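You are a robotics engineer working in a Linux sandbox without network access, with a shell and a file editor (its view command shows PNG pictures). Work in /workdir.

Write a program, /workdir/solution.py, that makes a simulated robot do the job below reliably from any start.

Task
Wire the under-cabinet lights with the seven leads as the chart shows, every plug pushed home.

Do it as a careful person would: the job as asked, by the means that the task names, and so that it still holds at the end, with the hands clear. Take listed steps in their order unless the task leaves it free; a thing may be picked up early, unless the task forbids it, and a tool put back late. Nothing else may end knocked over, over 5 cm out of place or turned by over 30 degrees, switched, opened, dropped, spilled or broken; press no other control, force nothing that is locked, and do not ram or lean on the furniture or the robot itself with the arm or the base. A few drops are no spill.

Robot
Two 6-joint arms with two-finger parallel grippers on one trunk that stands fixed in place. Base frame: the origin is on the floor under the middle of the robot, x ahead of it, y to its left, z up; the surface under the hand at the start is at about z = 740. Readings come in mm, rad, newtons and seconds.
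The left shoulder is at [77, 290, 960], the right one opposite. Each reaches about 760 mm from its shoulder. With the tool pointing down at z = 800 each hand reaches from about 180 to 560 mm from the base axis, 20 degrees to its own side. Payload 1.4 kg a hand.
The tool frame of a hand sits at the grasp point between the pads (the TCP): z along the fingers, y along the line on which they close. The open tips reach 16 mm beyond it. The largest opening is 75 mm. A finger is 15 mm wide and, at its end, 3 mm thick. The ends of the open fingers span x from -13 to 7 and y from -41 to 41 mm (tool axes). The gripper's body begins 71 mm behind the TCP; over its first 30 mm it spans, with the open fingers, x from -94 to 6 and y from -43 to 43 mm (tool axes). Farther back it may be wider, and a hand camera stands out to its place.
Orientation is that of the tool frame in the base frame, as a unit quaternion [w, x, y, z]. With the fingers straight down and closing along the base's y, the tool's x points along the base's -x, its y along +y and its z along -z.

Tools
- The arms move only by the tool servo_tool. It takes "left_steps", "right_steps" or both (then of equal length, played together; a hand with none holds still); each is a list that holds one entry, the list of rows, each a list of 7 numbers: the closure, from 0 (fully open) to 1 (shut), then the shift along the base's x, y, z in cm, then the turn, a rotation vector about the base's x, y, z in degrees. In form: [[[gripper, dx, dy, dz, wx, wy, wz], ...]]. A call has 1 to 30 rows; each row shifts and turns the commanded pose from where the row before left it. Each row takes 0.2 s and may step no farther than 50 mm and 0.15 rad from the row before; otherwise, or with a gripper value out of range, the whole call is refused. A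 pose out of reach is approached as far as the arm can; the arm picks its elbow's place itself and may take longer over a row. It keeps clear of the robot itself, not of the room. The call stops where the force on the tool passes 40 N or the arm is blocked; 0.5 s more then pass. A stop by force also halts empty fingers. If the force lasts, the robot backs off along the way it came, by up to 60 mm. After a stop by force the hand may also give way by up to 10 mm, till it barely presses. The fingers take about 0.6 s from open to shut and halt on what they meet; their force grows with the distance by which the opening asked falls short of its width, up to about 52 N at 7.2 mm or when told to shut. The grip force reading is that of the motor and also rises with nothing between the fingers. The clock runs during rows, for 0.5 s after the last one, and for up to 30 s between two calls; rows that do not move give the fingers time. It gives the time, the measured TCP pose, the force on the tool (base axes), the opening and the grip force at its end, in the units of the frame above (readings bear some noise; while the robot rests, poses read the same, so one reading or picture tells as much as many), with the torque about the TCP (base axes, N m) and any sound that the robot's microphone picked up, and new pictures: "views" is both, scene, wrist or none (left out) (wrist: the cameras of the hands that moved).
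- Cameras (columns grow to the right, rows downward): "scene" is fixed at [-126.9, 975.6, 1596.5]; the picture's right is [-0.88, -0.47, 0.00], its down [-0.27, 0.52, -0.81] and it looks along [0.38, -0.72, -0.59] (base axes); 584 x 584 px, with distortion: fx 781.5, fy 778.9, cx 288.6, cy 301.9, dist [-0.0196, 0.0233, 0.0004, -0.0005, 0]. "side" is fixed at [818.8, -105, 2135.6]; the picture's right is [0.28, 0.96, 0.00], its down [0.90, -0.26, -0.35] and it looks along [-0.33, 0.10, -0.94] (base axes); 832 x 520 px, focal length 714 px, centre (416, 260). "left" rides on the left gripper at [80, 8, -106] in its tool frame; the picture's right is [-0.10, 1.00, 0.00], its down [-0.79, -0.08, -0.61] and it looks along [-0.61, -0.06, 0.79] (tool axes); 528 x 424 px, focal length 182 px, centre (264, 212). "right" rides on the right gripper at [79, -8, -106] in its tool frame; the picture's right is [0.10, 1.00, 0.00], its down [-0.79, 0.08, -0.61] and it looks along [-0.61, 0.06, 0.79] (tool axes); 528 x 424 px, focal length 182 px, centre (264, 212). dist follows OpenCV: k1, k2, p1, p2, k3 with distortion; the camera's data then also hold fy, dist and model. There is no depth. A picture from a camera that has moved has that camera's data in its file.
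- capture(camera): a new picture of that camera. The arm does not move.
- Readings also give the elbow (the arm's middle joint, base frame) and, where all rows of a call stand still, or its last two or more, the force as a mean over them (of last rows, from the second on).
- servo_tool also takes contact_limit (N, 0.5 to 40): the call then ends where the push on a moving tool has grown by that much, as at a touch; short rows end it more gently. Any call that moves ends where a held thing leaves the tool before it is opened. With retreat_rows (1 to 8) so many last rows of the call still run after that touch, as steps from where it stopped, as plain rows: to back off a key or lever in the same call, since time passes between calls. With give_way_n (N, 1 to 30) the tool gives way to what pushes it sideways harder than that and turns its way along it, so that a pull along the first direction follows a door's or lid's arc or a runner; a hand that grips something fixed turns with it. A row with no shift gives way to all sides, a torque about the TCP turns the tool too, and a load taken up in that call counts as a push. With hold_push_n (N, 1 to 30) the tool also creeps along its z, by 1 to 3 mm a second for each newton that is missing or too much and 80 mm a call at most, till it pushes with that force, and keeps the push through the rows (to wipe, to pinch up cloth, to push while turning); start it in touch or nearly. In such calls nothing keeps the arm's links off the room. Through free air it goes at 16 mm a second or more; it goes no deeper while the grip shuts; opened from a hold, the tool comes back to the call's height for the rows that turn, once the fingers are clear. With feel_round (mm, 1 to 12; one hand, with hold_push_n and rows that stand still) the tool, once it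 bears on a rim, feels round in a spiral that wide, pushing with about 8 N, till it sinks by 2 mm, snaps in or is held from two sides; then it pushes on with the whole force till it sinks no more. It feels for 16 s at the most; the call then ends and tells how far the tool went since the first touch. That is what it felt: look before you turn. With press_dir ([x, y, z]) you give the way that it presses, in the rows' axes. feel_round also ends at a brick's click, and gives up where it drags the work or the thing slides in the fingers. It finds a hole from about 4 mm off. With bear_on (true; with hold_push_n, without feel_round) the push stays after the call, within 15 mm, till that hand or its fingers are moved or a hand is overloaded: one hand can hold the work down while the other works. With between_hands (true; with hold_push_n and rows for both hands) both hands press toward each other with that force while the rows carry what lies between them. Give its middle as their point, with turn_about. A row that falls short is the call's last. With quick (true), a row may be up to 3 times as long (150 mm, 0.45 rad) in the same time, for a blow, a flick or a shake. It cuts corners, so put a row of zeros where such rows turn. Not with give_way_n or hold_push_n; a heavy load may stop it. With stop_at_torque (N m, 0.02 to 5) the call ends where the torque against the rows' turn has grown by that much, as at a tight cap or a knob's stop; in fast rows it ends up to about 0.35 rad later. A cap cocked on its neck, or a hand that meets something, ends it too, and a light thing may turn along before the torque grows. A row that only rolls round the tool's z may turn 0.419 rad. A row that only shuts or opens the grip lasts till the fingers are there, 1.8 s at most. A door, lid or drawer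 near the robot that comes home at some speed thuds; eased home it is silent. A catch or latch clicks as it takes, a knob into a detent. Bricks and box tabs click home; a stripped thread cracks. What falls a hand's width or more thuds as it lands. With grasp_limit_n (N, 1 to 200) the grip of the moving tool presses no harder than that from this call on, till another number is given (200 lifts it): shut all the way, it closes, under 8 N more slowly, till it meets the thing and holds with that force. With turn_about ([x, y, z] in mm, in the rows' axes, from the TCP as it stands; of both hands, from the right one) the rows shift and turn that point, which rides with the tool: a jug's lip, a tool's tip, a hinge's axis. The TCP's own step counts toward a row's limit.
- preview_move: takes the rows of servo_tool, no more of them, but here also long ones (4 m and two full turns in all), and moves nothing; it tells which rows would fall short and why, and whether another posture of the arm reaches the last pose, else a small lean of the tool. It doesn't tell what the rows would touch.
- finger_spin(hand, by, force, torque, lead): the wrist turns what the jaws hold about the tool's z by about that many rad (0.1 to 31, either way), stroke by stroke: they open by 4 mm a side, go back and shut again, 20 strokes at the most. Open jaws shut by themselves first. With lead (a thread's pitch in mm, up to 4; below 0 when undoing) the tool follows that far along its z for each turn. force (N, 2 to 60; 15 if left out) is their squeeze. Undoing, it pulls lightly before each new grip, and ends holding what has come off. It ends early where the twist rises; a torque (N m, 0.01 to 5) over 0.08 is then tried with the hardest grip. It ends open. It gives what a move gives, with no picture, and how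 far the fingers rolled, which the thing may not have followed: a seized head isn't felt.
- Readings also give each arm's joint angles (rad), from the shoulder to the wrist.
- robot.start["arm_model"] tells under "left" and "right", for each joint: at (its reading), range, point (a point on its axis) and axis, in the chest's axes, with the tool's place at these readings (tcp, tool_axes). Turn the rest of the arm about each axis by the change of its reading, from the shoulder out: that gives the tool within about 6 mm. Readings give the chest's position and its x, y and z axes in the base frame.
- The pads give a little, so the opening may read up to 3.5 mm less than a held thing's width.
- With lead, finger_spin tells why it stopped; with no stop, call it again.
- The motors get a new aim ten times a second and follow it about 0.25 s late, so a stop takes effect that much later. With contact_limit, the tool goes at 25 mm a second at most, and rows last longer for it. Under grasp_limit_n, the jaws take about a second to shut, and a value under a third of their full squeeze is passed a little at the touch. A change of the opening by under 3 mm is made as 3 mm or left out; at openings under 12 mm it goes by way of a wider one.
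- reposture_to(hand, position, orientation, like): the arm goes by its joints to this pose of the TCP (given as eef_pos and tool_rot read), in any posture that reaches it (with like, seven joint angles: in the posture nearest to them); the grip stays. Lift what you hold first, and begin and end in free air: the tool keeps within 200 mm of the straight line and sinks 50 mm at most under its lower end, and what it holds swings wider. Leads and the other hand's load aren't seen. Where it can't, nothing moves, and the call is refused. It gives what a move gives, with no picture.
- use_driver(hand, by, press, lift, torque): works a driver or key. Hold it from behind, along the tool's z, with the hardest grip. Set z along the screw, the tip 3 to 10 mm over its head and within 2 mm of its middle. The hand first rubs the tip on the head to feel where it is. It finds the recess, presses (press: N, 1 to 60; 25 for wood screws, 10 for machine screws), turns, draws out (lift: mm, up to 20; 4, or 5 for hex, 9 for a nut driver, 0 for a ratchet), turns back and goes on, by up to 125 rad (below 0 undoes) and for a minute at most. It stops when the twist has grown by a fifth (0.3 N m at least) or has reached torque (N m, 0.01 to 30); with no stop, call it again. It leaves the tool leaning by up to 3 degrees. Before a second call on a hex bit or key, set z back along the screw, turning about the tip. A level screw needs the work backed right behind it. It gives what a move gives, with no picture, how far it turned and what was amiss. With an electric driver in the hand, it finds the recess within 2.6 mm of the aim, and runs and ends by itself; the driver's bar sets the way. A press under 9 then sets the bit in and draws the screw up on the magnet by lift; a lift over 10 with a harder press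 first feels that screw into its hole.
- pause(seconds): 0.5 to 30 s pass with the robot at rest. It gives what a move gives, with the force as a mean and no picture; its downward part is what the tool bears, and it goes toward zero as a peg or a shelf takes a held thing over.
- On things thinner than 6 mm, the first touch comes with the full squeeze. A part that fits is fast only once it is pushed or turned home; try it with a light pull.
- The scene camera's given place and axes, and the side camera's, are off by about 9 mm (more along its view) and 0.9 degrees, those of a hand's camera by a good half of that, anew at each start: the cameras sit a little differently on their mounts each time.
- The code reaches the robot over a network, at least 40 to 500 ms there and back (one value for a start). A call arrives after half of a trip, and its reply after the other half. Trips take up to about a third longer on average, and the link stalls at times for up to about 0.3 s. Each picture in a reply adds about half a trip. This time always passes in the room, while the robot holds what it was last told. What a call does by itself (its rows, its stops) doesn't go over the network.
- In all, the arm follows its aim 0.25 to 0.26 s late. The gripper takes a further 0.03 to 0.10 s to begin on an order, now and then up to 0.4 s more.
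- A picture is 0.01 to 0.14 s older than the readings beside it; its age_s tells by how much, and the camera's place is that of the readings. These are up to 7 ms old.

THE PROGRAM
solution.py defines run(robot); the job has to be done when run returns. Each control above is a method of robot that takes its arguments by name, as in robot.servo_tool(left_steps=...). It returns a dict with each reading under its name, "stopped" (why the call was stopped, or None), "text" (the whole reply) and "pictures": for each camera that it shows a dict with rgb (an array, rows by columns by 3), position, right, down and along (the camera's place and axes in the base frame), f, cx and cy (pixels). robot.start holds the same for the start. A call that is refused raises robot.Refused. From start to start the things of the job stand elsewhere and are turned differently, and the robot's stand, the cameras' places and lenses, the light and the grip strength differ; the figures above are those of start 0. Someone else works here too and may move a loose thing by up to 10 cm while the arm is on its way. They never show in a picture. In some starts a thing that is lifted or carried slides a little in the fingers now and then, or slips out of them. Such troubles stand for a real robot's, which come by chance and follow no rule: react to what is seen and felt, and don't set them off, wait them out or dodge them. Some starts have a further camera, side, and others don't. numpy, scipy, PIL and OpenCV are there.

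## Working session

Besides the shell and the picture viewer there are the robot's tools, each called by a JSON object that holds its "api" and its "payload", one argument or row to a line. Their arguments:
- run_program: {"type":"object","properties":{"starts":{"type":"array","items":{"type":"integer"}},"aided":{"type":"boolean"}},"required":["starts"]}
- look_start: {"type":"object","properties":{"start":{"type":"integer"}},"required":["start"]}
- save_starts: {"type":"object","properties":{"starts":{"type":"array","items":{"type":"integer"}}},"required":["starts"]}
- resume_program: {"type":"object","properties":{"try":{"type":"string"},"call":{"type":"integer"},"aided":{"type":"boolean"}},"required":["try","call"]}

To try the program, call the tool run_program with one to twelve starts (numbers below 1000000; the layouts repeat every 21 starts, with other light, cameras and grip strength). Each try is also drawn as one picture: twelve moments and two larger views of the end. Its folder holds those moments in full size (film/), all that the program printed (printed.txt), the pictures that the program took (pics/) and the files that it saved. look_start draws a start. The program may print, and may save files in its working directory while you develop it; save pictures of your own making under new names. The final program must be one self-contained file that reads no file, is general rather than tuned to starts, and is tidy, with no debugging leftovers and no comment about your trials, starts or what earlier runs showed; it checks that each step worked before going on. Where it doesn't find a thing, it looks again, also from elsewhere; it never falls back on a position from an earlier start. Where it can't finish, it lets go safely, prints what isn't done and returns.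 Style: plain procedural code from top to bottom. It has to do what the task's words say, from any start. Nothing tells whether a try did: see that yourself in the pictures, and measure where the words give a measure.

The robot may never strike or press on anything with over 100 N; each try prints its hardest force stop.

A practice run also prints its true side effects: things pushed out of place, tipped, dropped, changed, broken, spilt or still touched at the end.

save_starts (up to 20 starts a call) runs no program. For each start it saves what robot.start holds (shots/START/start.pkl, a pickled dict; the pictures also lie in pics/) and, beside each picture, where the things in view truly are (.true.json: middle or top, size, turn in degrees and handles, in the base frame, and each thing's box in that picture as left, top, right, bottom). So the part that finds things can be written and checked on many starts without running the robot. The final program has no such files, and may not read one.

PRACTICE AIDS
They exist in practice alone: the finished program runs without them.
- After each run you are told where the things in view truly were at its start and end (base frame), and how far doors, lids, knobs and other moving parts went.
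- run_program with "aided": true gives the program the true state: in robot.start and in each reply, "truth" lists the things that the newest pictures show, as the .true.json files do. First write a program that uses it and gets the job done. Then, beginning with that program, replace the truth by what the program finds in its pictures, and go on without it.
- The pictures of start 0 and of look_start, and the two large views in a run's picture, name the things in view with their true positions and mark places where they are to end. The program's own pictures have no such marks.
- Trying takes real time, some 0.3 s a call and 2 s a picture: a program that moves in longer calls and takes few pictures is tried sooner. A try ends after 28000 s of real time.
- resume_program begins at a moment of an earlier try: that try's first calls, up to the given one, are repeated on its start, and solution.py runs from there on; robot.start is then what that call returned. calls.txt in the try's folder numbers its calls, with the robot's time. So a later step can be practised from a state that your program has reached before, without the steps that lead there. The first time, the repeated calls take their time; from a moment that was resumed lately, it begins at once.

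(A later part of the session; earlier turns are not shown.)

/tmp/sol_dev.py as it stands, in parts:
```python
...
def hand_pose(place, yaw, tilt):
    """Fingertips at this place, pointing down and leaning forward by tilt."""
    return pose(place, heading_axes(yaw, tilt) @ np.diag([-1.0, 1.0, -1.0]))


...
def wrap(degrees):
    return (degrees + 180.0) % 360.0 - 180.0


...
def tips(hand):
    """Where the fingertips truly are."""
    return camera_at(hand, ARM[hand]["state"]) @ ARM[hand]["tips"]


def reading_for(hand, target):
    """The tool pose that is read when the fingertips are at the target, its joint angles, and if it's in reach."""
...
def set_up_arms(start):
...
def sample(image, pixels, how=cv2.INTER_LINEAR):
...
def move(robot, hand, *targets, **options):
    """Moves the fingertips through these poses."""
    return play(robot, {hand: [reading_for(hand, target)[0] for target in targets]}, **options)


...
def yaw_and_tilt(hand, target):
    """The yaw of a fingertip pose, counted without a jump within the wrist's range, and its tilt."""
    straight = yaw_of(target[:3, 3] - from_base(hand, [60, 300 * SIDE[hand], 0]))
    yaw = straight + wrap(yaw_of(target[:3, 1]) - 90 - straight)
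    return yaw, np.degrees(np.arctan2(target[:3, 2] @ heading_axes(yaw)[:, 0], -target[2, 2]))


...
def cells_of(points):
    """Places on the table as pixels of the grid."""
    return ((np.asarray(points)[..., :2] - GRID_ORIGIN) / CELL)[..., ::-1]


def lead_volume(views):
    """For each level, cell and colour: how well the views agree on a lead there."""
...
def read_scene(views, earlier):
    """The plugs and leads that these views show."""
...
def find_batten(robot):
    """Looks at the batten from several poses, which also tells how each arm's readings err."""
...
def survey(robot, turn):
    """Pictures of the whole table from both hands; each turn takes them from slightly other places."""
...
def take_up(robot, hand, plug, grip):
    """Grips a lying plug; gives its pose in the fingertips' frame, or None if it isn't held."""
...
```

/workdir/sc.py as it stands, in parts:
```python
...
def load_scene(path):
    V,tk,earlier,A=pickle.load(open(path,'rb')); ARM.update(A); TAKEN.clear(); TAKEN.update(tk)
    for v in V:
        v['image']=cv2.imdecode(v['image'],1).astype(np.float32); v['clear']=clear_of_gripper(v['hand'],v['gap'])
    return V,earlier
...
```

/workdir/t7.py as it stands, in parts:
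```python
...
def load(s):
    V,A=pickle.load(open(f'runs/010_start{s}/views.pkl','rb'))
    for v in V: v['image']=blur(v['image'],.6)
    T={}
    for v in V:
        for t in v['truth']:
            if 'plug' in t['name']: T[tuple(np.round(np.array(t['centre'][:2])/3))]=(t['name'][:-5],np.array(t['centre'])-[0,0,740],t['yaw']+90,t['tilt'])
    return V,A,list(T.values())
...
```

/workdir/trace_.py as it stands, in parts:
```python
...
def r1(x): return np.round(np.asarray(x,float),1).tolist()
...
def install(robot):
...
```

```bash
cd /workdir; cat src/b_batten.py; cat dev.py sc.py lg.sh fn.sh sm.py
```

```text
# ---------------------------------------------------------------- pictures

def project(camera, points):
    local = (np.asarray(points, float) - camera[:3, 3]) @ camera[:3, :3]
    return FOCAL * local[..., :2] / np.maximum(local[..., 2:], 1.0) + CENTRE


def rays(camera, pixels):
    flat = (np.asarray(pixels, float) - CENTRE) / FOCAL
    return np.concatenate([flat, np.ones_like(flat[..., :1])], -1) @ camera[:3, :3].T


def on_level(camera, pixels, height):
    ray = rays(camera, pixels)
    return camera[:3, 3] + ray * (height - camera[2, 3]) / np.minimum(ray[..., 2:], -1e-3)


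def sample(image, pixels, how=cv2.INTER_LINEAR):
    shape = pixels.shape[:-1]
    if pixels.size == 0:
        return np.zeros(shape + image.shape[2:], image.dtype)
    grid = np.asarray(pixels, np.float32).reshape(-1, shape[-1], 2)
    values = cv2.remap(image, grid[..., 0], grid[..., 1], how, borderMode=cv2.BORDER_REPLICATE)
    return values.reshape(shape + image.shape[2:])


def blur(image, sigma):
    return cv2.GaussianBlur(np.asarray(image, np.float32), (0, 0), sigma)


def peaks(profiles):
    """Place (in samples) and height of the highest peak of each row; no height where it is at an end."""
    index, row = 1 + np.argmax(profiles[:, 1:-1], 1), np.arange(len(profiles))
    before, top, after = profiles[row, index - 1], profiles[row, index], profiles[row, index + 1]
    shift = 0.5 * (before - after) / np.minimum(before - 2 * top + after, -1e-9)
    return index + np.clip(shift, -0.5, 0.5), np.where((top >= before) & (top >= after), top, 0.0)


def pixel_slope(camera, points, normals):
    """How far points move along image normals for each mm that they move in space."""
    local = (points - camera[:3, 3]) @ camera[:3, :3]
    slope = np.c_[normals, -np.sum(normals * local[:, :2], 1) / local[:, 2]] * FOCAL / local[:, 2:]
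    return slope @ camera[:3, :3].T


def clear_of_gripper(hand, gap):
    """The pixels that the hand's own gripper doesn't cover."""
    arm = ARM[hand]
    camera = inverse(arm["tips"])
    covered = np.zeros(CORNER[::-1] + 1, np.uint8)
    shapes = [[(x, y, z) for x in (-98, front) for y in (-half, half) for z in (-75, back)]
              for front, half, back in ((-22, 49, -105), (-6, 34, -85))]
    for side in (1, -1):
        shapes.append([(x, side * (gap / 2 + y), z) for x, y, z in
                       [(0, 0, 0), (-6, 0, 0), (0, 3, 0), (-90, 0, -82), (-10, 0, -82), (0, 21, -60),
                        (-4, 23, -76), (-25, 21, -98), (-90, 17, -82)]])
    for shape in shapes:
        cv2.fillConvexPoly(covered, cv2.convexHull(np.rint(project(camera, shape)).astype(np.int32)), 1)
    covered[330:, 170:360] = 1
    margin = 5 if "fingers" in arm else 21
    covered = cv2.dilate(covered, np.ones((margin, margin), np.uint8))
    covered[:2] = covered[-2:] = covered[:, :2] = covered[:, -2:] = 1
    return 1 - covered


def in_sight(view, pixels):
    return sample(view["clear"], pixels, cv2.INTER_NEAREST) > 0


def measure_fingertips(hand, views):
    """Finds where the fingertips lie before the camera, from pictures with the hand open."""
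    arm = ARM[hand]
    grey = np.quantile([view["image"].mean(2) for view in views], 0.7, axis=0).astype(np.float32)
    found = []
    for side in (1, -1):
        guess = project(inverse(arm["tips"]), [0, side * 39, 0])
        across, down = np.meshgrid(np.arange(-30, 30, 0.1), np.arange(-22, 36, 0.1))
        patch = sample(grey, guess + np.stack([across, down], -1))
        dark = patch < (np.quantile(patch[-100:], 0.2) + np.median(patch[:120])) / 2
        _, labels, stats, _ = cv2.connectedComponentsWithStats(dark.astype(np.uint8))
        finger = labels == 1 + np.argmax(stats[1:, cv2.CC_STAT_AREA])
        row = np.argmax(finger.sum(1) >= 28)
        found.append(guess + [np.mean(across[row + 15][finger[row + 15]]), down[row, 0]])
    ray = unit(rays(np.eye(4), found))
    apart = arm["tips"][:3, 1] * (views[0]["gap"] + FINGER_END)
    depth = np.linalg.lstsq(np.c_[ray[0], -ray[1]], apart, rcond=None)[0]
    middle = depth @ ray / 2
    if np.linalg.norm(middle - arm["tips"][:3, 3]) > 22:
        return False
    arm["tips"] = pose(middle, arm["tips"][:3, :3])
    arm["fingers"] = found
    return True


# ---------------------------------------------------------------- the batten

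def batten_edges():
    """Points on the batten's clear edges: place, run, outward way, step in colour, whether only an outline."""
    edges = []

    def line(first, last, count, outward, inside, outside, outline=False):
        first, last = np.array(first, float), np.array(last, float)
        for part in (np.arange(count) + 0.5) / count:
            edges.append((first + (last - first) * part, unit(last - first), outward,
                          unit(np.subtract(TINT[outside], TINT[inside])), outline))

    for y, half, kind in UNITS:
        if kind in ("light", "switch"):
            line((0, y - half + 5, 23.5), (0, y + half - 5, 23.5), 4, (0, 0, -1), kind, "batten")
            x, radius, z = (52.9, 26.4, 63.1) if kind == "light" else (53.2, 19.6, 63.8)
            for angle in np.radians(np.arange(0, 360, 30) if kind == "light" else np.arange(-90, 91, 30)):
                outward = np.array([np.cos(angle), np.sin(angle), 0])
                middle, run = np.array([x, y, z]) + radius * outward, np.cross([0, 0, 1], outward)
                line(middle - run, middle + run, 1, outward, *(("lens", "steel") if kind == "light" else ("steel", kind)))
        else:
            wide = 38.1 if kind == "driver" else 72.8
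            for x, way in ((34.9, -1), (75.9, 1)):
                line((x, y - wide + 3, 61.4), (x, y + wide - 3, 61.4), 8, (way, 0, 0), "label", kind)
            for way in (1, -1):
                line((38, y + way * wide, 61.4), (73, y + way * wide, 61.4), 3, (0, way, 0), "label", kind)
        for way in (1, -1) if kind != "driver" else ():
            line((6, y + way * half, 61), (60, y + way * half, 61), 4, (0, way, 0), kind, "batten", True)
            line((0, y + way * half, 26.5), (0, y + way * half, 53), 3, (0, way, 0), kind, "batten", True)
    line((2.7, -528, 0), (2.7, 419, 0), 60, (0, 0, -1), "batten", "table")
    for y, way in ((419.0, 1), (-528.7, -1)):
        line((2.7, y, 3), (2.7, y, 23), 3, (0, way, 0), "batten", "table", True)
    return [np.array(column) for column in zip(*edges)]


EDGES = batten_edges()
SOCKET_PLACES = np.array([(0.0, y, SOCKET_Z) for y in SOCKETS.values()])
TAKEN = {}


def behind_units(eye, points):
    low = np.array([(1.5, y - half + 1.5, 23.5) for y, half, _ in UNITS])
    high = np.array([(92, y + half - 1.5, 59.5) for y, half, _ in UNITS])
    way = (eye - points + 1e-6)[:, None]
    first, last = (low - points[:, None]) / way, (high - points[:, None]) / way
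    return (np.maximum(np.minimum(first, last).max(2), 0) < np.maximum(first, last).min(2)).any(1)


def find_socket(view, camera, name, reach):
    """The pixel at the middle of an empty socket, looked for within reach (mm); None if it doesn't show."""
    place = np.array([0, SOCKETS[name], SOCKET_Z])
    steps = np.arange(-22, 23) * 0.5
    across, up = np.meshgrid(steps, steps, indexing="ij")
    pixels = project(camera, place + np.stack([0 * up, across, up], -1))
    if not in_sight(view, pixels[12:33:10, 12:33:10]).all():
        return None
    patch = sample(view["image"], pixels, cv2.INTER_CUBIC)
    grey, size, least = patch.mean(2), 4.0, 4.0
    if name == "driver DC":
        radius = np.hypot(across, up)[10:35, 10:35]
        ring = np.exp(-((radius - 3.7) / 1.0) ** 2) - 0.45 * np.exp(-((radius - 3.7) / 2.2) ** 2)
        ring -= ring.mean()
        response, least = cv2.filter2D(grey, -1, ring / np.abs(ring).sum()), 0.6
    else:
        if name == "touch switch":
            grey, size = patch[..., 2] - 0.5 * patch[..., 0], 3.0
        elif name == "hub SWITCH":
            size, least = 2.6, 2.5
        response = blur(grey, 1.6 * size) - blur(grey, size)
    i, j = np.unravel_index(np.argmax(np.where(np.hypot(across, up) <= reach, response, -1e9)), response.shape)
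    if response[i, j] < max(least, response[i - 1:i + 2, j - 1:j + 2].max()):
        return None
    shift = peaks(np.array([response[i - 1:i + 2, j], response[i, j - 1:j + 2]]))[0] - 1
    return project(camera, place + [0, steps[i] + 0.5 * shift[0], steps[j] + 0.5 * shift[1]])


def match_batten(view, camera, reach, with_sockets):
    """Model points, image normals, where along these the picture has them, and their weights."""
    points, run, outward, colour, outline = EDGES
    eye = camera[:3, 3]
    pixels = project(camera, points)
    normals = unit((project(camera, points + run) - pixels) @ [[0, 1], [-1, 0]])
    out = np.sum((project(camera, points + outward) - pixels) * normals, 1)
    normals *= np.sign(out)[:, None]
    keep = in_sight(view, pixels) & (np.abs(out) > 0.12) & ((points - eye) @ camera[:3, 2] > 40)
    keep &= ~(outline & (np.sum((eye - points) * outward, 1) > -5)) & ~behind_units(eye, points)
    points, pixels, normals, colour = points[keep], pixels[keep], normals[keep], colour[keep]
    steps = np.arange(-reach - 1, reach + 1.01, 0.5)
    grid = pixels[:, None, None] + steps[:, None] * normals[:, None, None] \
        + np.array([-1.3, 0, 1.3])[:, None, None] * (normals @ [[0, 1], [-1, 0]])[:, None, None]
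    profiles = np.einsum("nasc,nc->ns", sample(view["image"], grid, cv2.INTER_CUBIC), colour) / 3
    index, height = peaks(profiles[:, 2:] - profiles[:, :-2])
    found = np.sum(normals * pixels, 1) + steps[1] + 0.5 * index
    rows = [np.c_[points, normals, found, np.ones(len(found))][height > 7]]
    for name, place in zip(SOCKETS, SOCKET_PLACES) if with_sockets else ():
        distance = np.linalg.norm(eye - place)
        if name not in TAKEN and distance < 330 and -eye[0] > 0.45 * distance:
            pixel = find_socket(view, camera, name, np.clip(reach * distance / FOCAL, 2.5, 5))
            if pixel is not None:
                rows.append([[*place, 1, 0, pixel[0], 5.0], [*place, 0, 1, pixel[1], 5.0]])
    rows = np.vstack(rows)
    return rows[:, :3], rows[:, 3:5], rows[:, 5], rows[:, 6], int(keep.sum())


def track_batten(view, guess, spread, reaches, camera=None):
    """The camera pose that best fits the batten's picture and the guess; how firmly, and how much of it matched."""
    camera = guess if camera is None else camera
    trust = np.linalg.inv(spread)
    for reach in reaches:
        points, normals, found, weights, tried = match_batten(view, camera, reach, reach <= 3)
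        for scale in (0.7 * reach, 0.4 * reach, 0.25 * reach):
            miss = found - np.sum(project(camera, points) * normals, 1)
            slope = pixel_slope(camera, points, normals)
            slope = np.c_[-slope, np.cross(slope, points - camera[:3, 3])]
            weight = weights / (1 + (miss / scale) ** 2) ** 2 / max(0.4, 0.5 * scale) ** 2
            firmness = slope.T * weight @ slope
            camera = nudged(camera, np.linalg.solve(firmness + trust, slope.T * weight @ miss + trust @ offset(guess, camera)))
    return camera, firmness, int(np.sum(np.abs(miss) < 0.6)), tried


def new_view(hand, picture):
    arm = ARM[hand]
    return {"hand": hand, "image": blur(picture["rgb"], 0.6), "gap": arm["gap"], "state": arm["state"],
            "clear": clear_of_gripper(hand, arm["gap"]), "camera": true_camera(hand, arm["state"])[0]}


def note_sighting(view, camera, firmness):
    arm = ARM[view["hand"]]
    arm["sightings"].append((view["state"], camera, np.linalg.inv(firmness + np.diag([1e-4] * 3 + [10.0] * 3))))
    calibrate(view["hand"])


def place_view(view):
    """Sets a picture's camera pose by the batten in it, and learns from that."""
    arm = ARM[view["hand"]]
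    guess, slope = true_camera(view["hand"], view["state"])
    spread = slope @ arm["doubt"] @ slope.T + UNMODELLED
    reaches = (9, 6, 4, 3, 2, 2) if len(arm["sightings"]) < 5 else (3, 2, 2)
    camera, firmness, matched, tried = track_batten(view, guess, spread, reaches)
    view["matched"] = (matched, tried)
    view["placed"] = matched >= max(25, 0.4 * tried)
    if view["placed"]:
        note_sighting(view, camera, firmness)
        rest = inverse(true_camera(view["hand"], view["state"])[0]) @ camera
        arm["rest"] = (camera, offset(rest, np.eye(4)))
    view["camera"] = camera_at(view["hand"], view["state"])


def first_sighting(view):
    """Finds the batten with nothing known of its place, starting from the blue touch switch."""
    arm = ARM[view["hand"]]
    image = view["image"]
    blue = (image[..., 2] > 1.35 * image[..., 0] + 8) & (image[..., 2] > 1.15 * image[..., 1])
    blue = cv2.morphologyEx(blue.astype(np.uint8), cv2.MORPH_CLOSE, np.ones((5, 5), np.uint8))
    _, _, stats, middles = cv2.connectedComponentsWithStats(cv2.erode(blue, np.ones((5, 5), np.uint8)))
    chance, best = np.random.default_rng(0), (0, 0, None, None)
    for blob in 1 + np.argsort(-stats[1:, cv2.CC_STAT_AREA])[:3]:
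        guess, slope = true_camera(view["hand"], view["state"])
        spread = slope @ arm["doubt"] @ slope.T + UNMODELLED
        for _ in range(25):
            start = nudged(guess, np.r_[0, 0, 0, chance.normal(0, 0.035, 3)])
            start[:2, 3] += [30, UNITS[4][0]] - on_level(start, middles[blob], 52)[:2] + chance.normal(0, 7, 2)
            camera, firmness, matched, tried = track_batten(view, guess, spread, (12, 9, 6, 4, 3, 2), start)
            if matched > best[0]:
                best = (matched, tried, camera, firmness)
        view["matched"] = best[:2]
        if best[0] >= max(70, 0.6 * best[1]):
            note_sighting(view, *best[2:])
            return True
    return False
import sys,pickle,time; sys.path.insert(0,'/workdir')
import numpy as np, cv2, build
np.set_printoptions(suppress=True,linewidth=200,precision=2)
S=build.module(); globals().update({k:v for k,v in S.__dict__.items() if k[0]!='_'})
class Rec:
    def __init__(s,robot): s.r=robot; s.start=robot.start; s.Refused=robot.Refused; s.log=[('start',{},robot.start)]; s.n=0
    def __getattr__(s,k):
        f=getattr(s.r,k)
        def g(**a):
            r=f(**a); s.n+=1; s.log.append((k,a,r)); s.last=r; return r
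        return g
def boot(robot):
    set_up_arms(robot.start); V={h:[] for h in HANDS}
    for k,(x,y,z,yaw,tilt) in enumerate([(380,130,900,0,10),(330,300,900,0,-5),(400,400,860,15,25),(400,200,850,-20,35),(330,330,930,-30,0)]):
        r=play(robot,{h:[hand_pose([x,SIDE[h]*y,z],SIDE[h]*yaw,tilt)] for h in HANDS},rest=1,pictures=True)
        for h in HANDS:
            v=view_from(robot,h,r); V[h].append(v)
            if not ARM[h]['sightings']: first_sighting(v)
            else: place_view(v)
    for h in HANDS: print(h,[v['matched'] for v in V[h]],measure_fingertips(h,V[h]),ARM[h]['errors'][:3])
    return V
def snap(robot): pickle.dump((ARM,dict(TAKEN)),open(f'state{robot.n}.pkl','wb')); print('snap',robot.n)
def restore(robot,path):
    a,t=pickle.load(open(path,'rb')); ARM.update(a); TAKEN.update(t)
def tplugs(r,b):
    return [(t['name'],np.array(t['centre'])-[*b,740],t['yaw']+90,t['tilt']) for t in r['truth'] if 'plug' in t['name']]
def say(robot,h,tag=''):
    r=robot.last; print(robot.n,tag,'t',r.get('t'),'tips',tips(h)[:3,3],'aim-tool',offset(ARM[h]['aim'],ARM[h]['tool'])[:3],'F',r[h+'_contact_force'],'gap',r[h+'_finger_gap'],r[h+'_grip_force'],r['stopped'],{k:v for k,v in r.items() if not any(s in k for s in('left','right','chest','pictures','text','truth','stopped')) and k!='t'})
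"""offline helpers for saved scenes"""
from trace_ import *
def load_scene(path):
    V,tk,earlier,A=pickle.load(open(path,'rb')); ARM.update(A); TAKEN.clear(); TAKEN.update(tk)
    for v in V:
        v['image']=cv2.imdecode(v['image'],1).astype(np.float32); v['clear']=clear_of_gripper(v['hand'],v['gap'])
    return V,earlier
def brief(scene):
    return ''.join(c[:3]+'? ' for c in COLOURS if not scene['complete'][c])+' | '.join(f"{l['colour'][:3]} {pl(l['plugs'][0])}-{pl(l['plugs'][1])} c{l['cost']:.0f} m{min(l['margin'],999):.0f}" for l in scene['leads'])
#!/bin/bash
# compact job-level log
grep -v 'fit share\|press\|settled\|crept\|heard: snap$\|SCENE\|blocked' runs/$1/log.txt | sed -e "s/{'tilt': \([0-9]*\).0, 'flip': \([0-9]*\).0, 'shift': \([-0-9]*\).0, 'height': \([0-9.]*\), 'gap': \([0-9]*\).0, 'room': \([-0-9.]*\), 'worth': [-0-9.]*}/t\1 f\2 s\3 h\4 g\5 r\6/" -e 's/; the commanded pose.*//' -e 's/ s[0-9.]* t[0-9.]*)/)/' -e 's/ [0-9]*s\]/]/' | cut -c1-${2:-110} | tr '\n' ' ' | sed -e 's/\[[0-9]*\]   */; /g' -e 's/\(\[[0-9]*\] JOB\)/\n\1/g'; echo
f () 
{ 
    awk -v a=$2 -v b=$3 '{n=substr($1,2)+0; if(n>=a&&n<=b)print}' runs/$1/log.txt | sed -e 's/; the commanded pose is now the measured one//' -e 's/(the readings.*measured one//' -e 's/ [0-9]*s\]/]/' -e 's/stopped in row/r/' -e 's/ gap 13.[0-9]//' | cut -c1-${4:-130}
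}
import sys,cv2,numpy as np
run=sys.argv[1]; ims=[]
for n in sys.argv[2:]:
    im=cv2.imread(f'/workdir/runs/{run}/scene{int(n):02}.png')[:440]; im=cv2.resize(im,None,fx=.62,fy=.62,interpolation=cv2.INTER_AREA); cv2.putText(im,n,(5,20),0,.7,(255,255,255),2); ims.append(im)
if len(ims)%2: ims.append(ims[0]*0)
cv2.imwrite('/workdir/v/a.png',np.vstack([np.hstack(ims[i:i+2]) for i in range(0,len(ims),2)]))
```

View /workdir/start0/pics/000_side.png

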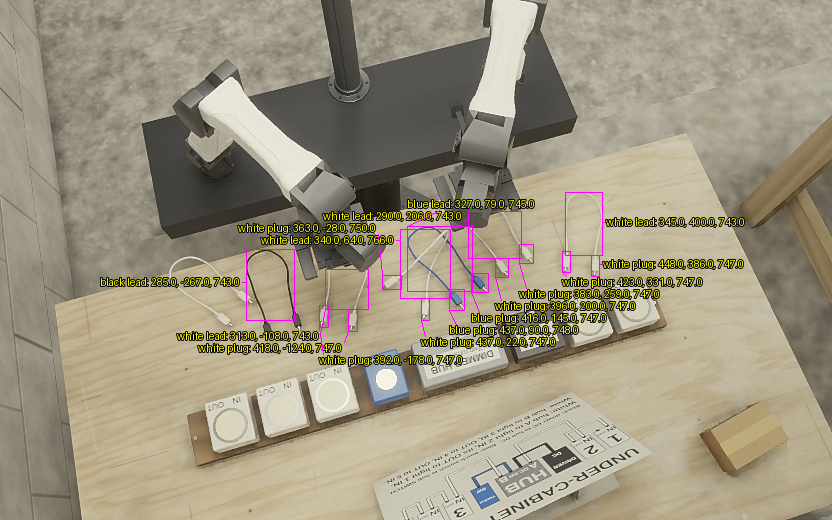

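```bash
cd /workdir; cat > t14.py <<'E'
from sc import *
V,e=load_scene('runs/013_start5/scene08.pkl')
print(ARM['left']['errors'][:3],ARM['right']['errors'][:3])
for z in (420,330,240,150):
  for x in (-60,-140,-220,-280):
    row=[]
    for y in (400,300,200,100,0,-100,-180):
        ok=[t for t in range(-10,100,10) if reading_for('left',hand_pose([x,y,z],0,t))[2]]
        row.append(f"{ok[0]:3}..{ok[-1]:2}" if ok else '   -   ')
    print(z,x,' '.join(row))
print(np.array(ARM['left']['model']['range'])[JOINTS])
E
python t14.py; cat exp2.py | head -40; cat solution.py
```

```text
[-549.16   41.76 -740.27] [-548.76   45.27 -741.84]
420 -60  50..90  50..90  50..90  60..90  70..90  90..90    -   
420 -140  40..90  40..90  40..90  50..90  70..90  80..90    -   
420 -220  40..90  40..90  40..90  50..90  60..90  80..90    -   
420 -280  40..90  40..90  50..90  60..90  70..90  90..90  90..90
330 -60  30..90  30..90  40..90  40..90  60..90  80..90    -   
330 -140  20..90  20..90  30..90  30..90  50..90  70..90  90..90
330 -220  20..90  20..90  20..90  30..90  40..90  70..90  90..90
330 -280  20..90  20..90  20..90  30..90  40..90  70..90  90..90
240 -60  20..90  20..90  20..90  30..90  50..90  70..90  90..90
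240 -140  10..90  10..90  10..90  20..90  30..90  60..90  80..90
240 -220   0..80   0..80   0..90  10..90  20..90  50..90  80..90
240 -280   0..80   0..80   0..90   0..90  10..90  40..90  80..90
150 -60  10..80  10..80  10..80  20..90  30..90  60..90  80..90
150 -140 -10..80 -10..80   0..80   0..90  20..90  40..90  70..90
150 -220 -10..60 -10..60 -10..80 -10..80   0..90  30..90  70..90
150 -280 -10..60 -10..60 -10..70 -10..80 -10..90  20..90  70..90
[[-2.58  3.02]
 [-1.54  2.06]
 [ 0.03  3.05]
 [-1.54  1.54]
 [ 0.03  3.11]
 [-2.06  2.06]]
import trace_ as T
from trace_ import *
def tr(robot,place):
    r=robot.capture(camera='scene')
    P=[t for t in r['truth'] if 'plug' in t['name']]
    if not P: return None
    t=min(P,key=lambda t:np.linalg.norm(np.array(t['centre'])+np.r_[ARM['left']['errors'][:2],-740]-place)); return t['centre'],t['yaw'],t['tilt']
def pressw(robot,hand,target,steps,**o):
    """steps: (force,pitch,yaw)"""
    path=[]; pin=target[:3,3]+[18,0,4]
    for f,p,y in steps:
        tg=pose(pin)@pose(axes=heading_axes(y,p))@pose(-pin)@target
        angles=reading_for(hand,tg)[1]; axes,points,tool=chain(hand,angles)
        yl=np.cross(axes,carry_points(tool,[7.4,0,13.5])+[0,0,4]-points)[:,0]/1000/STIFFNESS
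        path.append(chain(hand,angles+f*yl)[2])
    return play(robot,{hand:path},pace=48,**o)
def wig(force,amp,n=14,per=7):
    rise=list(np.linspace(0,force,int(np.ceil(force/3.9))+1))
    return [(f,0,0) for f in rise[1:]]+[(force,amp*np.sin(2*np.pi*k/per),amp*np.cos(2*np.pi*k/per)*(k>0)) for k in range(n)]+[(f,0,0) for f in rise[::-1]]
def shower(robot,hand,held,colour,socket):
    def show(tag,reply):
        M=tips(hand)@held
        print(tag,r1(carry_points(M,[PIN_END[colour],0,0])-[0,SOCKETS[socket],41]),r1(Rotation.from_matrix(M[:3,:3]).as_euler('ZYX',degrees=True)*[1,-1,1]),r1(ARM[hand]['force']),'SNAP'*('snap' in reply['text']),(reply['stopped'] or '')[:17],(reply['stopped'] or '')[30:55],tr(robot,np.array([-14,SOCKETS[socket],41])))
        return 'snap' in reply['text']
    return show
import sys; sys.path.insert(0,'/workdir')
from exp2 import *
def run(robot):
    robot=T.install(robot); a,tk,(hand,held,colour,socket,mouth)=pickle.load(open('/workdir/runs/015_start11/push193.pkl','rb')); ARM.update(a); OPT['pin']=(held,colour,socket)
    home=shifted(mouth,PIN_END[colour]+SEATED_X); show=shower(robot,hand,held,colour,socket)
    show(16,S.press(robot,hand,home,swell(16))); print(r1(tips(hand)[:3,3]))
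    set_gap(hand,22); play(robot,{hand:[ARM[hand]['aim']]},rest=1); settle(robot,hand,shifted(home,-6),1,3); set_gap(hand,0); play(robot,{hand:[ARM[hand]['aim']]},rest=2); print(r1(tips(hand)[:3,3]))
    for f in (8,12,16,20):
        if show(f,S.press(robot,hand,shifted(home,-5),swell(f))): break
    print(r1(tips(hand)[:3,3]))
    let_go(robot,hand); set_gap(hand,13)
    for tilt,z in ((35,37),(45,37),(55,37),(35,48),(25,37)):
        travel(robot,{hand:hand_pose([-30,-231,z],0,tilt)},pace=20); reply=S.press(robot,hand,hand_pose([-12,-231,z],0,tilt),[0,0,2,4,6,8,8,8]); print(tilt,r1(tips(hand)[:3,3]),r1(ARM[hand]['force']),r1(yaw_and_tilt(hand,tips(hand))))
        move(robot,hand,hand_pose([-40,-231,z],0,tilt),pace=20)
    for tilt in (0,20,35,45):
        travel(robot,{hand:hand_pose([-200,-450,14],0,tilt)},pace=20); move(robot,hand,hand_pose([-200,-450,-12],0,tilt),pace=4,rest=1); print('table',tilt,r1(tips(hand)[:3,3]),r1(ARM[hand]['force']),r1(yaw_and_tilt(hand,tips(hand))))
        move(robot,hand,hand_pose([-200,-450,20],0,tilt),pace=20)
```

```bash
cd /workdir; cat > solution.py <<'E'
import sys; sys.path.insert(0,'/workdir')
from exp2 import *
def plugs(robot,tag,y):
    r=robot.capture(camera='scene'); off=np.r_[ARM['left']['errors'][:2],-740]
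    cv2.imwrite(f'x{robot.n:03}.png',r['pictures']['scene']['rgb'][...,::-1])
    print(tag,'tips',r1(tips('left')[:3,3]),r1(yaw_and_tilt('left',tips('left'))),[(r1(np.array(t['centre'])+off),round(wrap(t['yaw']+90)),t['tilt']) for t in r['truth'] if 'plug' in t['name'] and t['centre'][1]+off[1]>y][:2])
def run(robot):
    robot=T.install(robot); set_up_arms(robot.start); S.find_batten(robot)
    scene=S.read_scene(S.survey(robot,0),())
    plug=max(scene['plugs'],key=lambda p:p['pose'][1,3]); hand='left'
    held=S.take_up(robot,hand,plug,{'tilt':35,'flip':0,'shift':-5,'height':3,'gap':27})
    pickle.dump((ARM,held,plug),open(f'held{robot.n}.pkl','wb'))
    p=tips(hand)[:3,3]; yaw=yaw_and_tilt(hand,tips(hand))[0]
    move(robot,hand,hand_pose([p[0],p[1],60],yaw,35),hand_pose([-130,p[1],200],yaw/2,45),hand_pose([-130,p[1],420],0,70),pace=25,rest=2); plugs(robot,'hang',200)
    move(robot,hand,hand_pose([-70,300,420],0,70),pace=20,rest=1); plugs(robot,'over',200)
    robot.pause(seconds=1.0); plugs(robot,'over+1',200)
    for x,y,z,t in [(-70,300,385,65),(-100,300,355,60),(-150,300,305,50),(-210,305,245,40),(-230,350,190,35),(-190,375,130,25),(-85,375,68,10)]:
        move(robot,hand,hand_pose([x,y,z],0,t),pace=15); plugs(robot,'lay',200)
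E
```

```text
(no output)
```

{"api": "run_program", "payload": {
  "starts": [5,11],
  "aided": true
}}

```text
start 5: the program ran to its end; ended at 56 s after 37 calls; force stops 0; side effects: uc white0 lead a is still touched; picture: runs/021_start5/film.png
truly, at the start (base frame, mm): white lead middle [298.0, 297.0, 743.0]; white plug middle [402.0, 286.0, 747.0], turned -113.0 degrees; white plug middle [379.0, 231.0, 747.0], turned -113.0 degrees; white lead middle [352.0, 158.0, 743.0]; white plug middle [458.0, 151.0, 747.0], turned -110.0 degrees; white plug middle [437.0, 95.0, 747.0], turned -110.0 degrees; blue lead middle [368.0, 10.0, 743.0]; blue plug middle [477.0, 24.0, 747.0], turned -99.0 degrees; blue plug middle [468.0, -35.0, 747.0], turned -99.0 degrees; white lead middle [380.0, -97.0, 743.0]; white plug middle [483.0, -77.0, 747.0], turned -96.0 degrees; white plug middle [477.0, -137.0, 747.0], turned -96.0 degrees; white lead middle [300.0, -172.0, 743.0]; white plug middle [386.0, -110.0, 747.0], turned -70.0 degrees; white plug middle [406.0, -166.0, 747.0], turned -71.0 degrees; black lead middle [288.0, -334.0, 743.0]
truly, at the end (base frame, mm): white lead middle [363.0, 347.0, 782.0]; white plug middle [479.0, 331.0, 810.0], turned -90.0 degrees; white plug middle [390.0, 248.0, 748.0], turned -138.0 degrees; white lead middle [352.0, 158.0, 743.0]; white plug middle [458.0, 151.0, 747.0], turned -110.0 degrees; white plug middle [437.0, 95.0, 747.0], turned -110.0 degrees; blue lead middle [368.0, 10.0, 743.0]; blue plug middle [477.0, 24.0, 747.0], turned -99.0 degrees; blue plug middle [468.0, -35.0, 747.0], turned -99.0 degrees; white lead middle [380.0, -97.0, 743.0]; white plug middle [483.0, -77.0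, 747.0], turned -96.0 degrees; white plug middle [477.0, -137.0, 747.0], turned -96.0 degrees; white lead middle [300.0, -172.0, 743.0]; white plug middle [386.0, -110.0, 747.0], turned -70.0 degrees; white plug middle [406.0, -166.0, 747.0], turned -71.0 degrees; black lead middle [288.0, -334.0, 743.0]
hang tips [-129.7, 334.7, 414.6] [-0.0, 69.2] [([-116.7, 334.1, 422.0], 0, 124), ([-177.7, 368.1, 75.0], 179, 7)]
over tips [-72.3, 301.4, 416.9] [-0.2, 69.2] [([-59.7, 301.1, 424.0], 0, 124), ([-145.7, 324.1, 80.0], 177, 6)]
over+1 tips [-72.3, 301.4, 416.9] [-0.2, 69.2] [([-59.7, 301.1, 424.0], 0, 124), ([-123.7, 304.1, 77.0], -178, 1)]
lay tips [-70.3, 300.9, 384.3] [-0.0, 64.9] [([-56.7, 299.1, 391.0], 0, 120), ([-119.7, 298.1, 47.0], -177, 2)]
lay tips [-100.3, 301.5, 353.0] [-0.0, 59.7] [([-86.7, 300.1, 359.0], 0, 115), ([-125.7, 295.1, 22.0], -170, 11)]
lay tips [-149.9, 300.8, 305.4] [0.0, 50.0] [([-134.7, 299.1, 310.0], 0, 105), ([-138.7, 295.1, 18.0], -148, 39)]
lay tips [-209.6, 304.9, 245.4] [-0.0, 40.1] [([-193.7, 304.1, 249.0], 0, 95), ([-153.7, 295.1, 13.0], -91, 59)]
lay tips [-230.6, 350.7, 191.1] [0.0, 35.0] [([-214.7, 349.1, 195.0], 0, 90), ([-160.7, 296.1, 10.0], -97, 77)]
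lay tips [-191.4, 374.7, 129.6] [0.2, 24.9] [([-175.7, 373.1, 132.0], 0, 80), ([-163.7, 297.1, 7.0], -40, 90)]
lay tips [-86.2, 377.3, 68.3] [0.2, 10.2] [([-69.7, 375.1, 70.0], 0, 65), ([-158.7, 292.1, 8.0], -48, 90)]

start 11: the program ran to its end; ended at 61 s after 39 calls; force stops 0; side effects: uc white0 lead a is still touched; picture: runs/021_start11/film.png
truly, at the start (base frame, mm): white lead middle [303.0, 254.0, 743.0]; white plug middle [379.0, 325.0, 747.0], turned -64.0 degrees; white plug middle [406.0, 271.0, 747.0], turned -63.0 degrees; white lead middle [242.0, 177.0, 744.0]; white plug middle [345.0, 203.0, 747.0], turned -92.0 degrees; white plug middle [343.0, 146.0, 747.0], turned -92.0 degrees; blue lead middle [343.0, 123.0, 743.0]; blue plug middle [448.0, 157.0, 747.0], turned -88.0 degrees; blue plug middle [450.0, 97.0, 747.0], turned -88.0 degrees; white lead middle [266.0, -60.0, 743.0]; white plug middle [349.0, 3.0, 747.0], turned -68.0 degrees; white plug middle [370.0, -51.0, 747.0], turned -71.0 degrees; white lead middle [262.0, -106.0, 745.0]; white plug middle [369.0, -112.0, 747.0], turned -108.0 degrees; white plug middle [347.0, -168.0, 747.0], turned -110.0 degrees; black lead middle [356.0, -289.0, 743.0]
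truly, at the end (base frame, mm): white lead middle [313.0, 394.0, 780.0]; white plug middle [429.0, 380.0, 809.0], turned -89.0 degrees; white plug middle [341.0, 295.0, 748.0], turned -137.0 degrees; white lead middle [243.0, 181.0, 743.0]; white plug middle [345.0, 204.0, 747.0], turned -96.0 degrees; white plug middle [343.0, 146.0, 747.0], turned -92.0 degrees; blue lead middle [343.0, 123.0, 743.0]; blue plug middle [448.0, 157.0, 747.0], turned -88.0 degrees; blue plug middle [450.0, 97.0, 747.0], turned -88.0 degrees; white lead middle [266.0, -60.0, 743.0]; white plug middle [349.0, 3.0, 747.0], turned -68.0 degrees; white plug middle [370.0, -51.0, 747.0], turned -71.0 degrees; white lead middle [262.0, -106.0, 745.0]; white plug middle [369.0, -112.0, 747.0], turned -108.0 degrees; white plug middle [347.0, -168.0, 747.0], turned -110.0 degrees; black lead middle [356.0, -289.0, 743.0]
hang tips [-130.9, 320.6, 415.7] [-0.1, 69.3] [([-112.0, 317.5, 423.0], 1, 125), ([-209.0, 336.5, 80.0], 177, 8)]
over tips [-72.0, 301.0, 415.4] [0.0, 69.2] [([-53.0, 298.5, 423.0], 1, 124), ([-148.0, 308.5, 79.0], 179, 6)]
over+1 tips [-72.0, 301.0, 415.4] [0.0, 69.2] [([-53.0, 298.5, 423.0], 1, 124), ([-118.0, 296.5, 75.0], -177, 0)]
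lay tips [-70.5, 301.3, 383.7] [0.3, 64.8] [([-51.0, 297.5, 391.0], 1, 120), ([-112.0, 292.5, 46.0], -176, 2)]
lay tips [-99.4, 300.4, 354.4] [0.1, 60.1] [([-80.0, 296.5, 361.0], 1, 115), ([-119.0, 290.5, 22.0], -169, 10)]
lay tips [-150.0, 299.9, 304.8] [-0.4, 50.3] [([-130.0, 296.5, 311.0], 1, 106), ([-134.0, 291.5, 18.0], -148, 39)]
lay tips [-208.6, 304.5, 245.0] [-0.3, 40.3] [([-187.0, 301.5, 250.0], 1, 96), ([-149.0, 291.5, 13.0], -90, 60)]
lay tips [-229.8, 351.3, 189.4] [-0.1, 35.0] [([-209.0, 348.5, 194.0], 1, 90), ([-156.0, 292.5, 10.0], -98, 78)]
lay tips [-191.2, 374.3, 127.6] [-0.2, 25.0] [([-170.0, 370.5, 131.0], 1, 80), ([-158.0, 293.5, 7.0], -38, 90)]
lay tips [-86.3, 375.8, 66.0] [-0.2, 10.4] [([-65.0, 372.5, 69.0], 1, 66), ([-153.0, 287.5, 8.0], -47, 90)]
```

```bash
cd /workdir; ls runs/021_start5; python - <<'E'
import cv2,glob,numpy as np
F=sorted(glob.glob('runs/021_start5/x*.png'))
ims=[cv2.imread(F[i])[130:480,20:400] for i in (0,2,4,5,6,7,8,9)]
cv2.imwrite('v/a.png',np.vstack([np.hstack(ims[:4]),np.hstack(ims[4:])]))
E
```

```text
calls.txt
film
film.png
held17.pkl
log.txt
pics
printed.txt
scene01.pkl
scene01.png
solution.py
state5.pkl
x019.png
x021.png
x023.png
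x025.png
x027.png
x029.png
x031.png
x033.png
x035.png
x037.png
```

View /workdir/v/a.png

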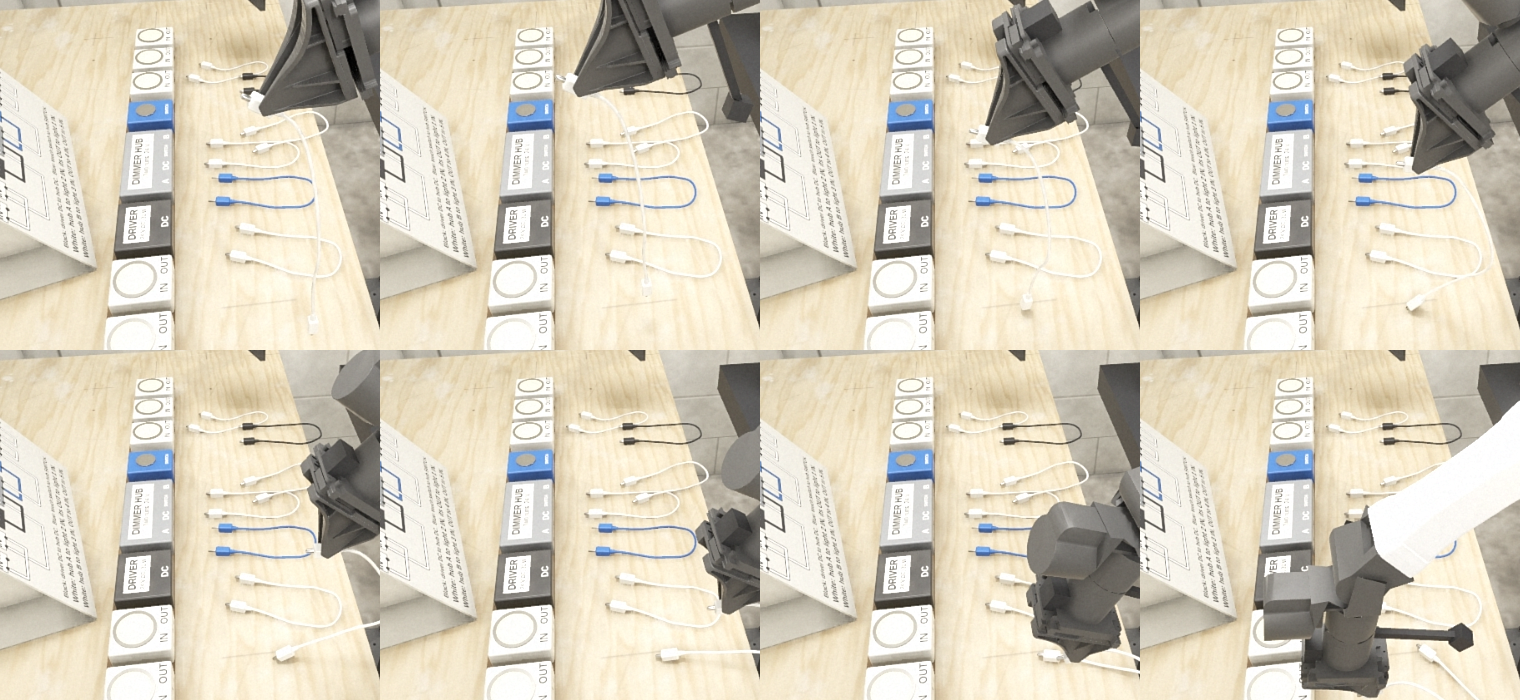

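```bash
cd /workdir; ls runs/021_start11/*.pkl; cat > solution.py <<'E'
import sys; sys.path.insert(0,'/workdir')
from exp2 import *
def partner(robot):
    r=robot.capture(camera='side') if 'side' in robot.start.get('pictures',{}) else robot.capture(camera='scene'); off=np.r_[ARM['left']['errors'][:2],-740]
    t=[t for t in r['truth'] if 'plug' in t['name']][1]
    return r1(np.array(t['centre'])+off),round(wrap(t['yaw']+90)),t['tilt']
def run(robot):
    robot=T.install(robot); a,held,plug=pickle.load(open('/workdir/runs/021_start11/held19.pkl','rb')); ARM.update(a); hand='left'
    p=tips(hand)[:3,3]; yaw=yaw_and_tilt(hand,tips(hand))[0]
    move(robot,hand,hand_pose([p[0],p[1],60],yaw,35))
    yl=330
    for x0,back,d in [(-70,0,70),(-70,50,70),(-70,100,70),(-70,50,140),(-70,100,140),(-120,0,70),(-120,50,70),(-120,50,140),(-70,50,0),(-70,50,-70)]:
        p=tips(hand)[:3,3]
        move(robot,hand,hand_pose([-130,p[1],200],0,45),hand_pose([-130,p[1],420],0,80),pace=30)
        move(robot,hand,hand_pose([x0,yl,420],0,80),pace=20,rest=3)
        yg=yl+d
        move(robot,hand,hand_pose([x0,yl,365],0,70),hand_pose([x0-back,yl,270],0,50),hand_pose([x0-back,yl+d/2,180],0,35),hand_pose([(x0-back-85)/2,yg,120],0,20),hand_pose([-85,yg,68],0,10),pace=18,rest=1)
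        print(x0,back,d,partner(robot))
E
```

```text
runs/021_start11/held19.pkl
runs/021_start11/scene01.pkl
runs/021_start11/state5.pkl
```

{"api": "resume_program", "payload": {
  "try": "021_start11",
  "call": 19,
  "aided": true
}}

```text
start 11: the program ran to its end; ended at 157 s after 41 calls; force stops 0; side effects: uc white0 lead a is still touched; picture: runs/022_start11/film.png
truly, at the start (base frame, mm): white lead middle [303.0, 254.0, 743.0]; white plug middle [379.0, 325.0, 747.0], turned -64.0 degrees; white plug middle [406.0, 271.0, 747.0], turned -63.0 degrees; white lead middle [242.0, 177.0, 744.0]; white plug middle [345.0, 203.0, 747.0], turned -92.0 degrees; white plug middle [343.0, 146.0, 747.0], turned -92.0 degrees; blue lead middle [343.0, 123.0, 743.0]; blue plug middle [448.0, 157.0, 747.0], turned -88.0 degrees; blue plug middle [450.0, 97.0, 747.0], turned -88.0 degrees; white lead middle [266.0, -60.0, 743.0]; white plug middle [349.0, 3.0, 747.0], turned -68.0 degrees; white plug middle [370.0, -51.0, 747.0], turned -71.0 degrees; white lead middle [262.0, -106.0, 745.0]; white plug middle [369.0, -112.0, 747.0], turned -108.0 degrees; white plug middle [347.0, -168.0, 747.0], turned -110.0 degrees; black lead middle [356.0, -289.0, 743.0]
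truly, at the end (base frame, mm): white lead middle [326.0, 252.0, 792.0]; white plug middle [428.0, 271.0, 810.0], turned -89.0 degrees; white plug middle [381.0, 316.0, 747.0], turned -53.0 degrees; white lead middle [243.0, 181.0, 743.0]; white plug middle [345.0, 204.0, 747.0], turned -96.0 degrees; white plug middle [343.0, 146.0, 747.0], turned -92.0 degrees; blue lead middle [343.0, 123.0, 743.0]; blue plug middle [448.0, 157.0, 747.0], turned -88.0 degrees; blue plug middle [450.0, 97.0, 747.0], turned -88.0 degrees; white lead middle [266.0, -60.0, 743.0]; white plug middle [349.0, 3.0, 747.0], turned -68.0 degrees; white plug middle [370.0, -51.0, 747.0], turned -71.0 degrees; white lead middle [262.0, -106.0, 745.0]; white plug middle [369.0, -112.0, 747.0], turned -108.0 degrees; white plug middle [347.0, -168.0, 747.0], turned -110.0 degrees; black lead middle [356.0, -289.0, 743.0]
-70 0 70 ([-126.0, 323.5, 9.0], -36, 90)
-70 50 70 ([-119.0, 314.5, 7.0], -30, 90)
-70 100 70 ([-138.0, 331.5, 7.0], -36, 90)
-70 50 140 ([-118.0, 324.5, 9.0], -48, 90)
-70 100 140 ([-132.0, 335.5, 10.0], -44, 90)
-120 0 70 ([-171.0, 330.5, 7.0], -57, 90)
-120 50 70 ([-173.0, 315.5, 8.0], -57, 90)
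-120 50 140 ([-169.0, 327.5, 10.0], -61, 90)
-70 50 0 ([-111.0, 305.5, 7.0], -1, 90)
-70 50 -70 ([-113.0, 308.5, 7.0], 37, 90)
```

```bash
cd /workdir
cat > t15.py <<'E'
from sc import *
import glob
def presence(volume,socket,colour):
    best=0
    xs=np.arange(-46,-29,2.)
    for lv in (8,9):
      for dy in (-1.5,0,1.5):
        c=cells_of(np.c_[xs,np.full(len(xs),SOCKETS[socket]+dy)])
        best=max(best,sample(volume[lv,...,COLOURS.index(colour)].copy(),c[None]).mean())
    return best
col={s:j[0] for j in JOINS for s in j[1:]}
for st in (0,3,5,11):
  for n in (6,12,18,23):
    V,e=load_scene(f'runs/013_start{st}/scene{n:02}.pkl'); vol=lead_volume(V)
    print(st,n,'taken',' '.join(f'{presence(vol,s,col[s]):.2f}' for s in col if s in TAKEN),'| free',' '.join(f'{presence(vol,s,col[s]):.2f}' for s in col if s not in TAKEN))
E
python t15.py
```

```text
0 6 taken 0.77 0.80 0.41 0.71 0.92 | free 0.01 0.01 0.01 0.01 0.01 0.01 0.01 0.01 0.01
0 12 taken 0.81 0.81 0.81 0.59 0.64 0.77 0.79 0.76 0.91 | free 0.01 0.01 0.01 0.01 0.05
0 18 taken 0.82 0.80 0.83 0.65 0.51 0.66 0.78 0.84 0.72 0.92 | free 0.01 0.01 0.48 0.75
0 23 taken 0.84 0.59 0.81 0.45 0.38 0.75 0.81 0.87 0.83 0.90 | free 0.40 0.01 0.30 0.55
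3 6 taken 0.92 0.82 0.84 0.92 | free 0.01 0.93 0.01 0.01 0.01 0.01 0.01 0.01 0.01 0.01
3 12 taken 0.91 0.83 0.85 0.89 0.88 0.92 0.86 0.92 | free 0.01 0.93 0.01 0.01 0.86 0.80
3 18 taken 0.93 0.81 0.81 0.85 0.80 0.76 0.86 0.92 | free 0.01 0.73 0.01 0.08 0.18 0.72
3 23 taken 0.84 0.79 0.74 0.87 0.80 0.80 0.88 0.91 | free 0.02 0.91 0.01 0.12 0.25 0.69
5 6 taken 0.84 0.80 0.84 0.90 | free 0.94 0.01 0.01 0.01 0.01 0.01 0.02 0.01 0.03 0.02
5 12 taken 0.85 0.79 0.63 0.49 0.70 0.86 0.90 | free 0.93 0.01 0.01 0.01 0.01 0.80 0.24
5 18 taken 0.86 0.79 0.79 0.65 0.79 0.87 0.90 | free 0.94 0.01 0.01 0.01 0.01 0.69 0.11
5 23 taken 0.85 0.80 0.80 0.51 0.70 0.88 0.88 | free 0.92 0.01 0.01 0.01 0.01 0.85 0.07
11 6 taken 0.81 0.77 0.70 0.80 0.92 | free 0.01 0.01 0.01 0.01 0.01 0.01 0.01 0.01 0.03
11 12 taken 0.82 0.77 0.73 0.77 0.92 | free 0.01 0.01 0.01 0.01 0.01 0.61 0.01 0.01 0.89
11 18 taken 0.82 0.75 0.73 0.83 0.92 | free 0.01 0.01 0.85 0.01 0.01 0.60 0.01 0.01 0.85
11 23 taken 0.84 0.74 0.73 0.80 0.87 | free 0.03 0.01 0.01 0.02 0.01 0.60 0.02 0.01 0.63
```

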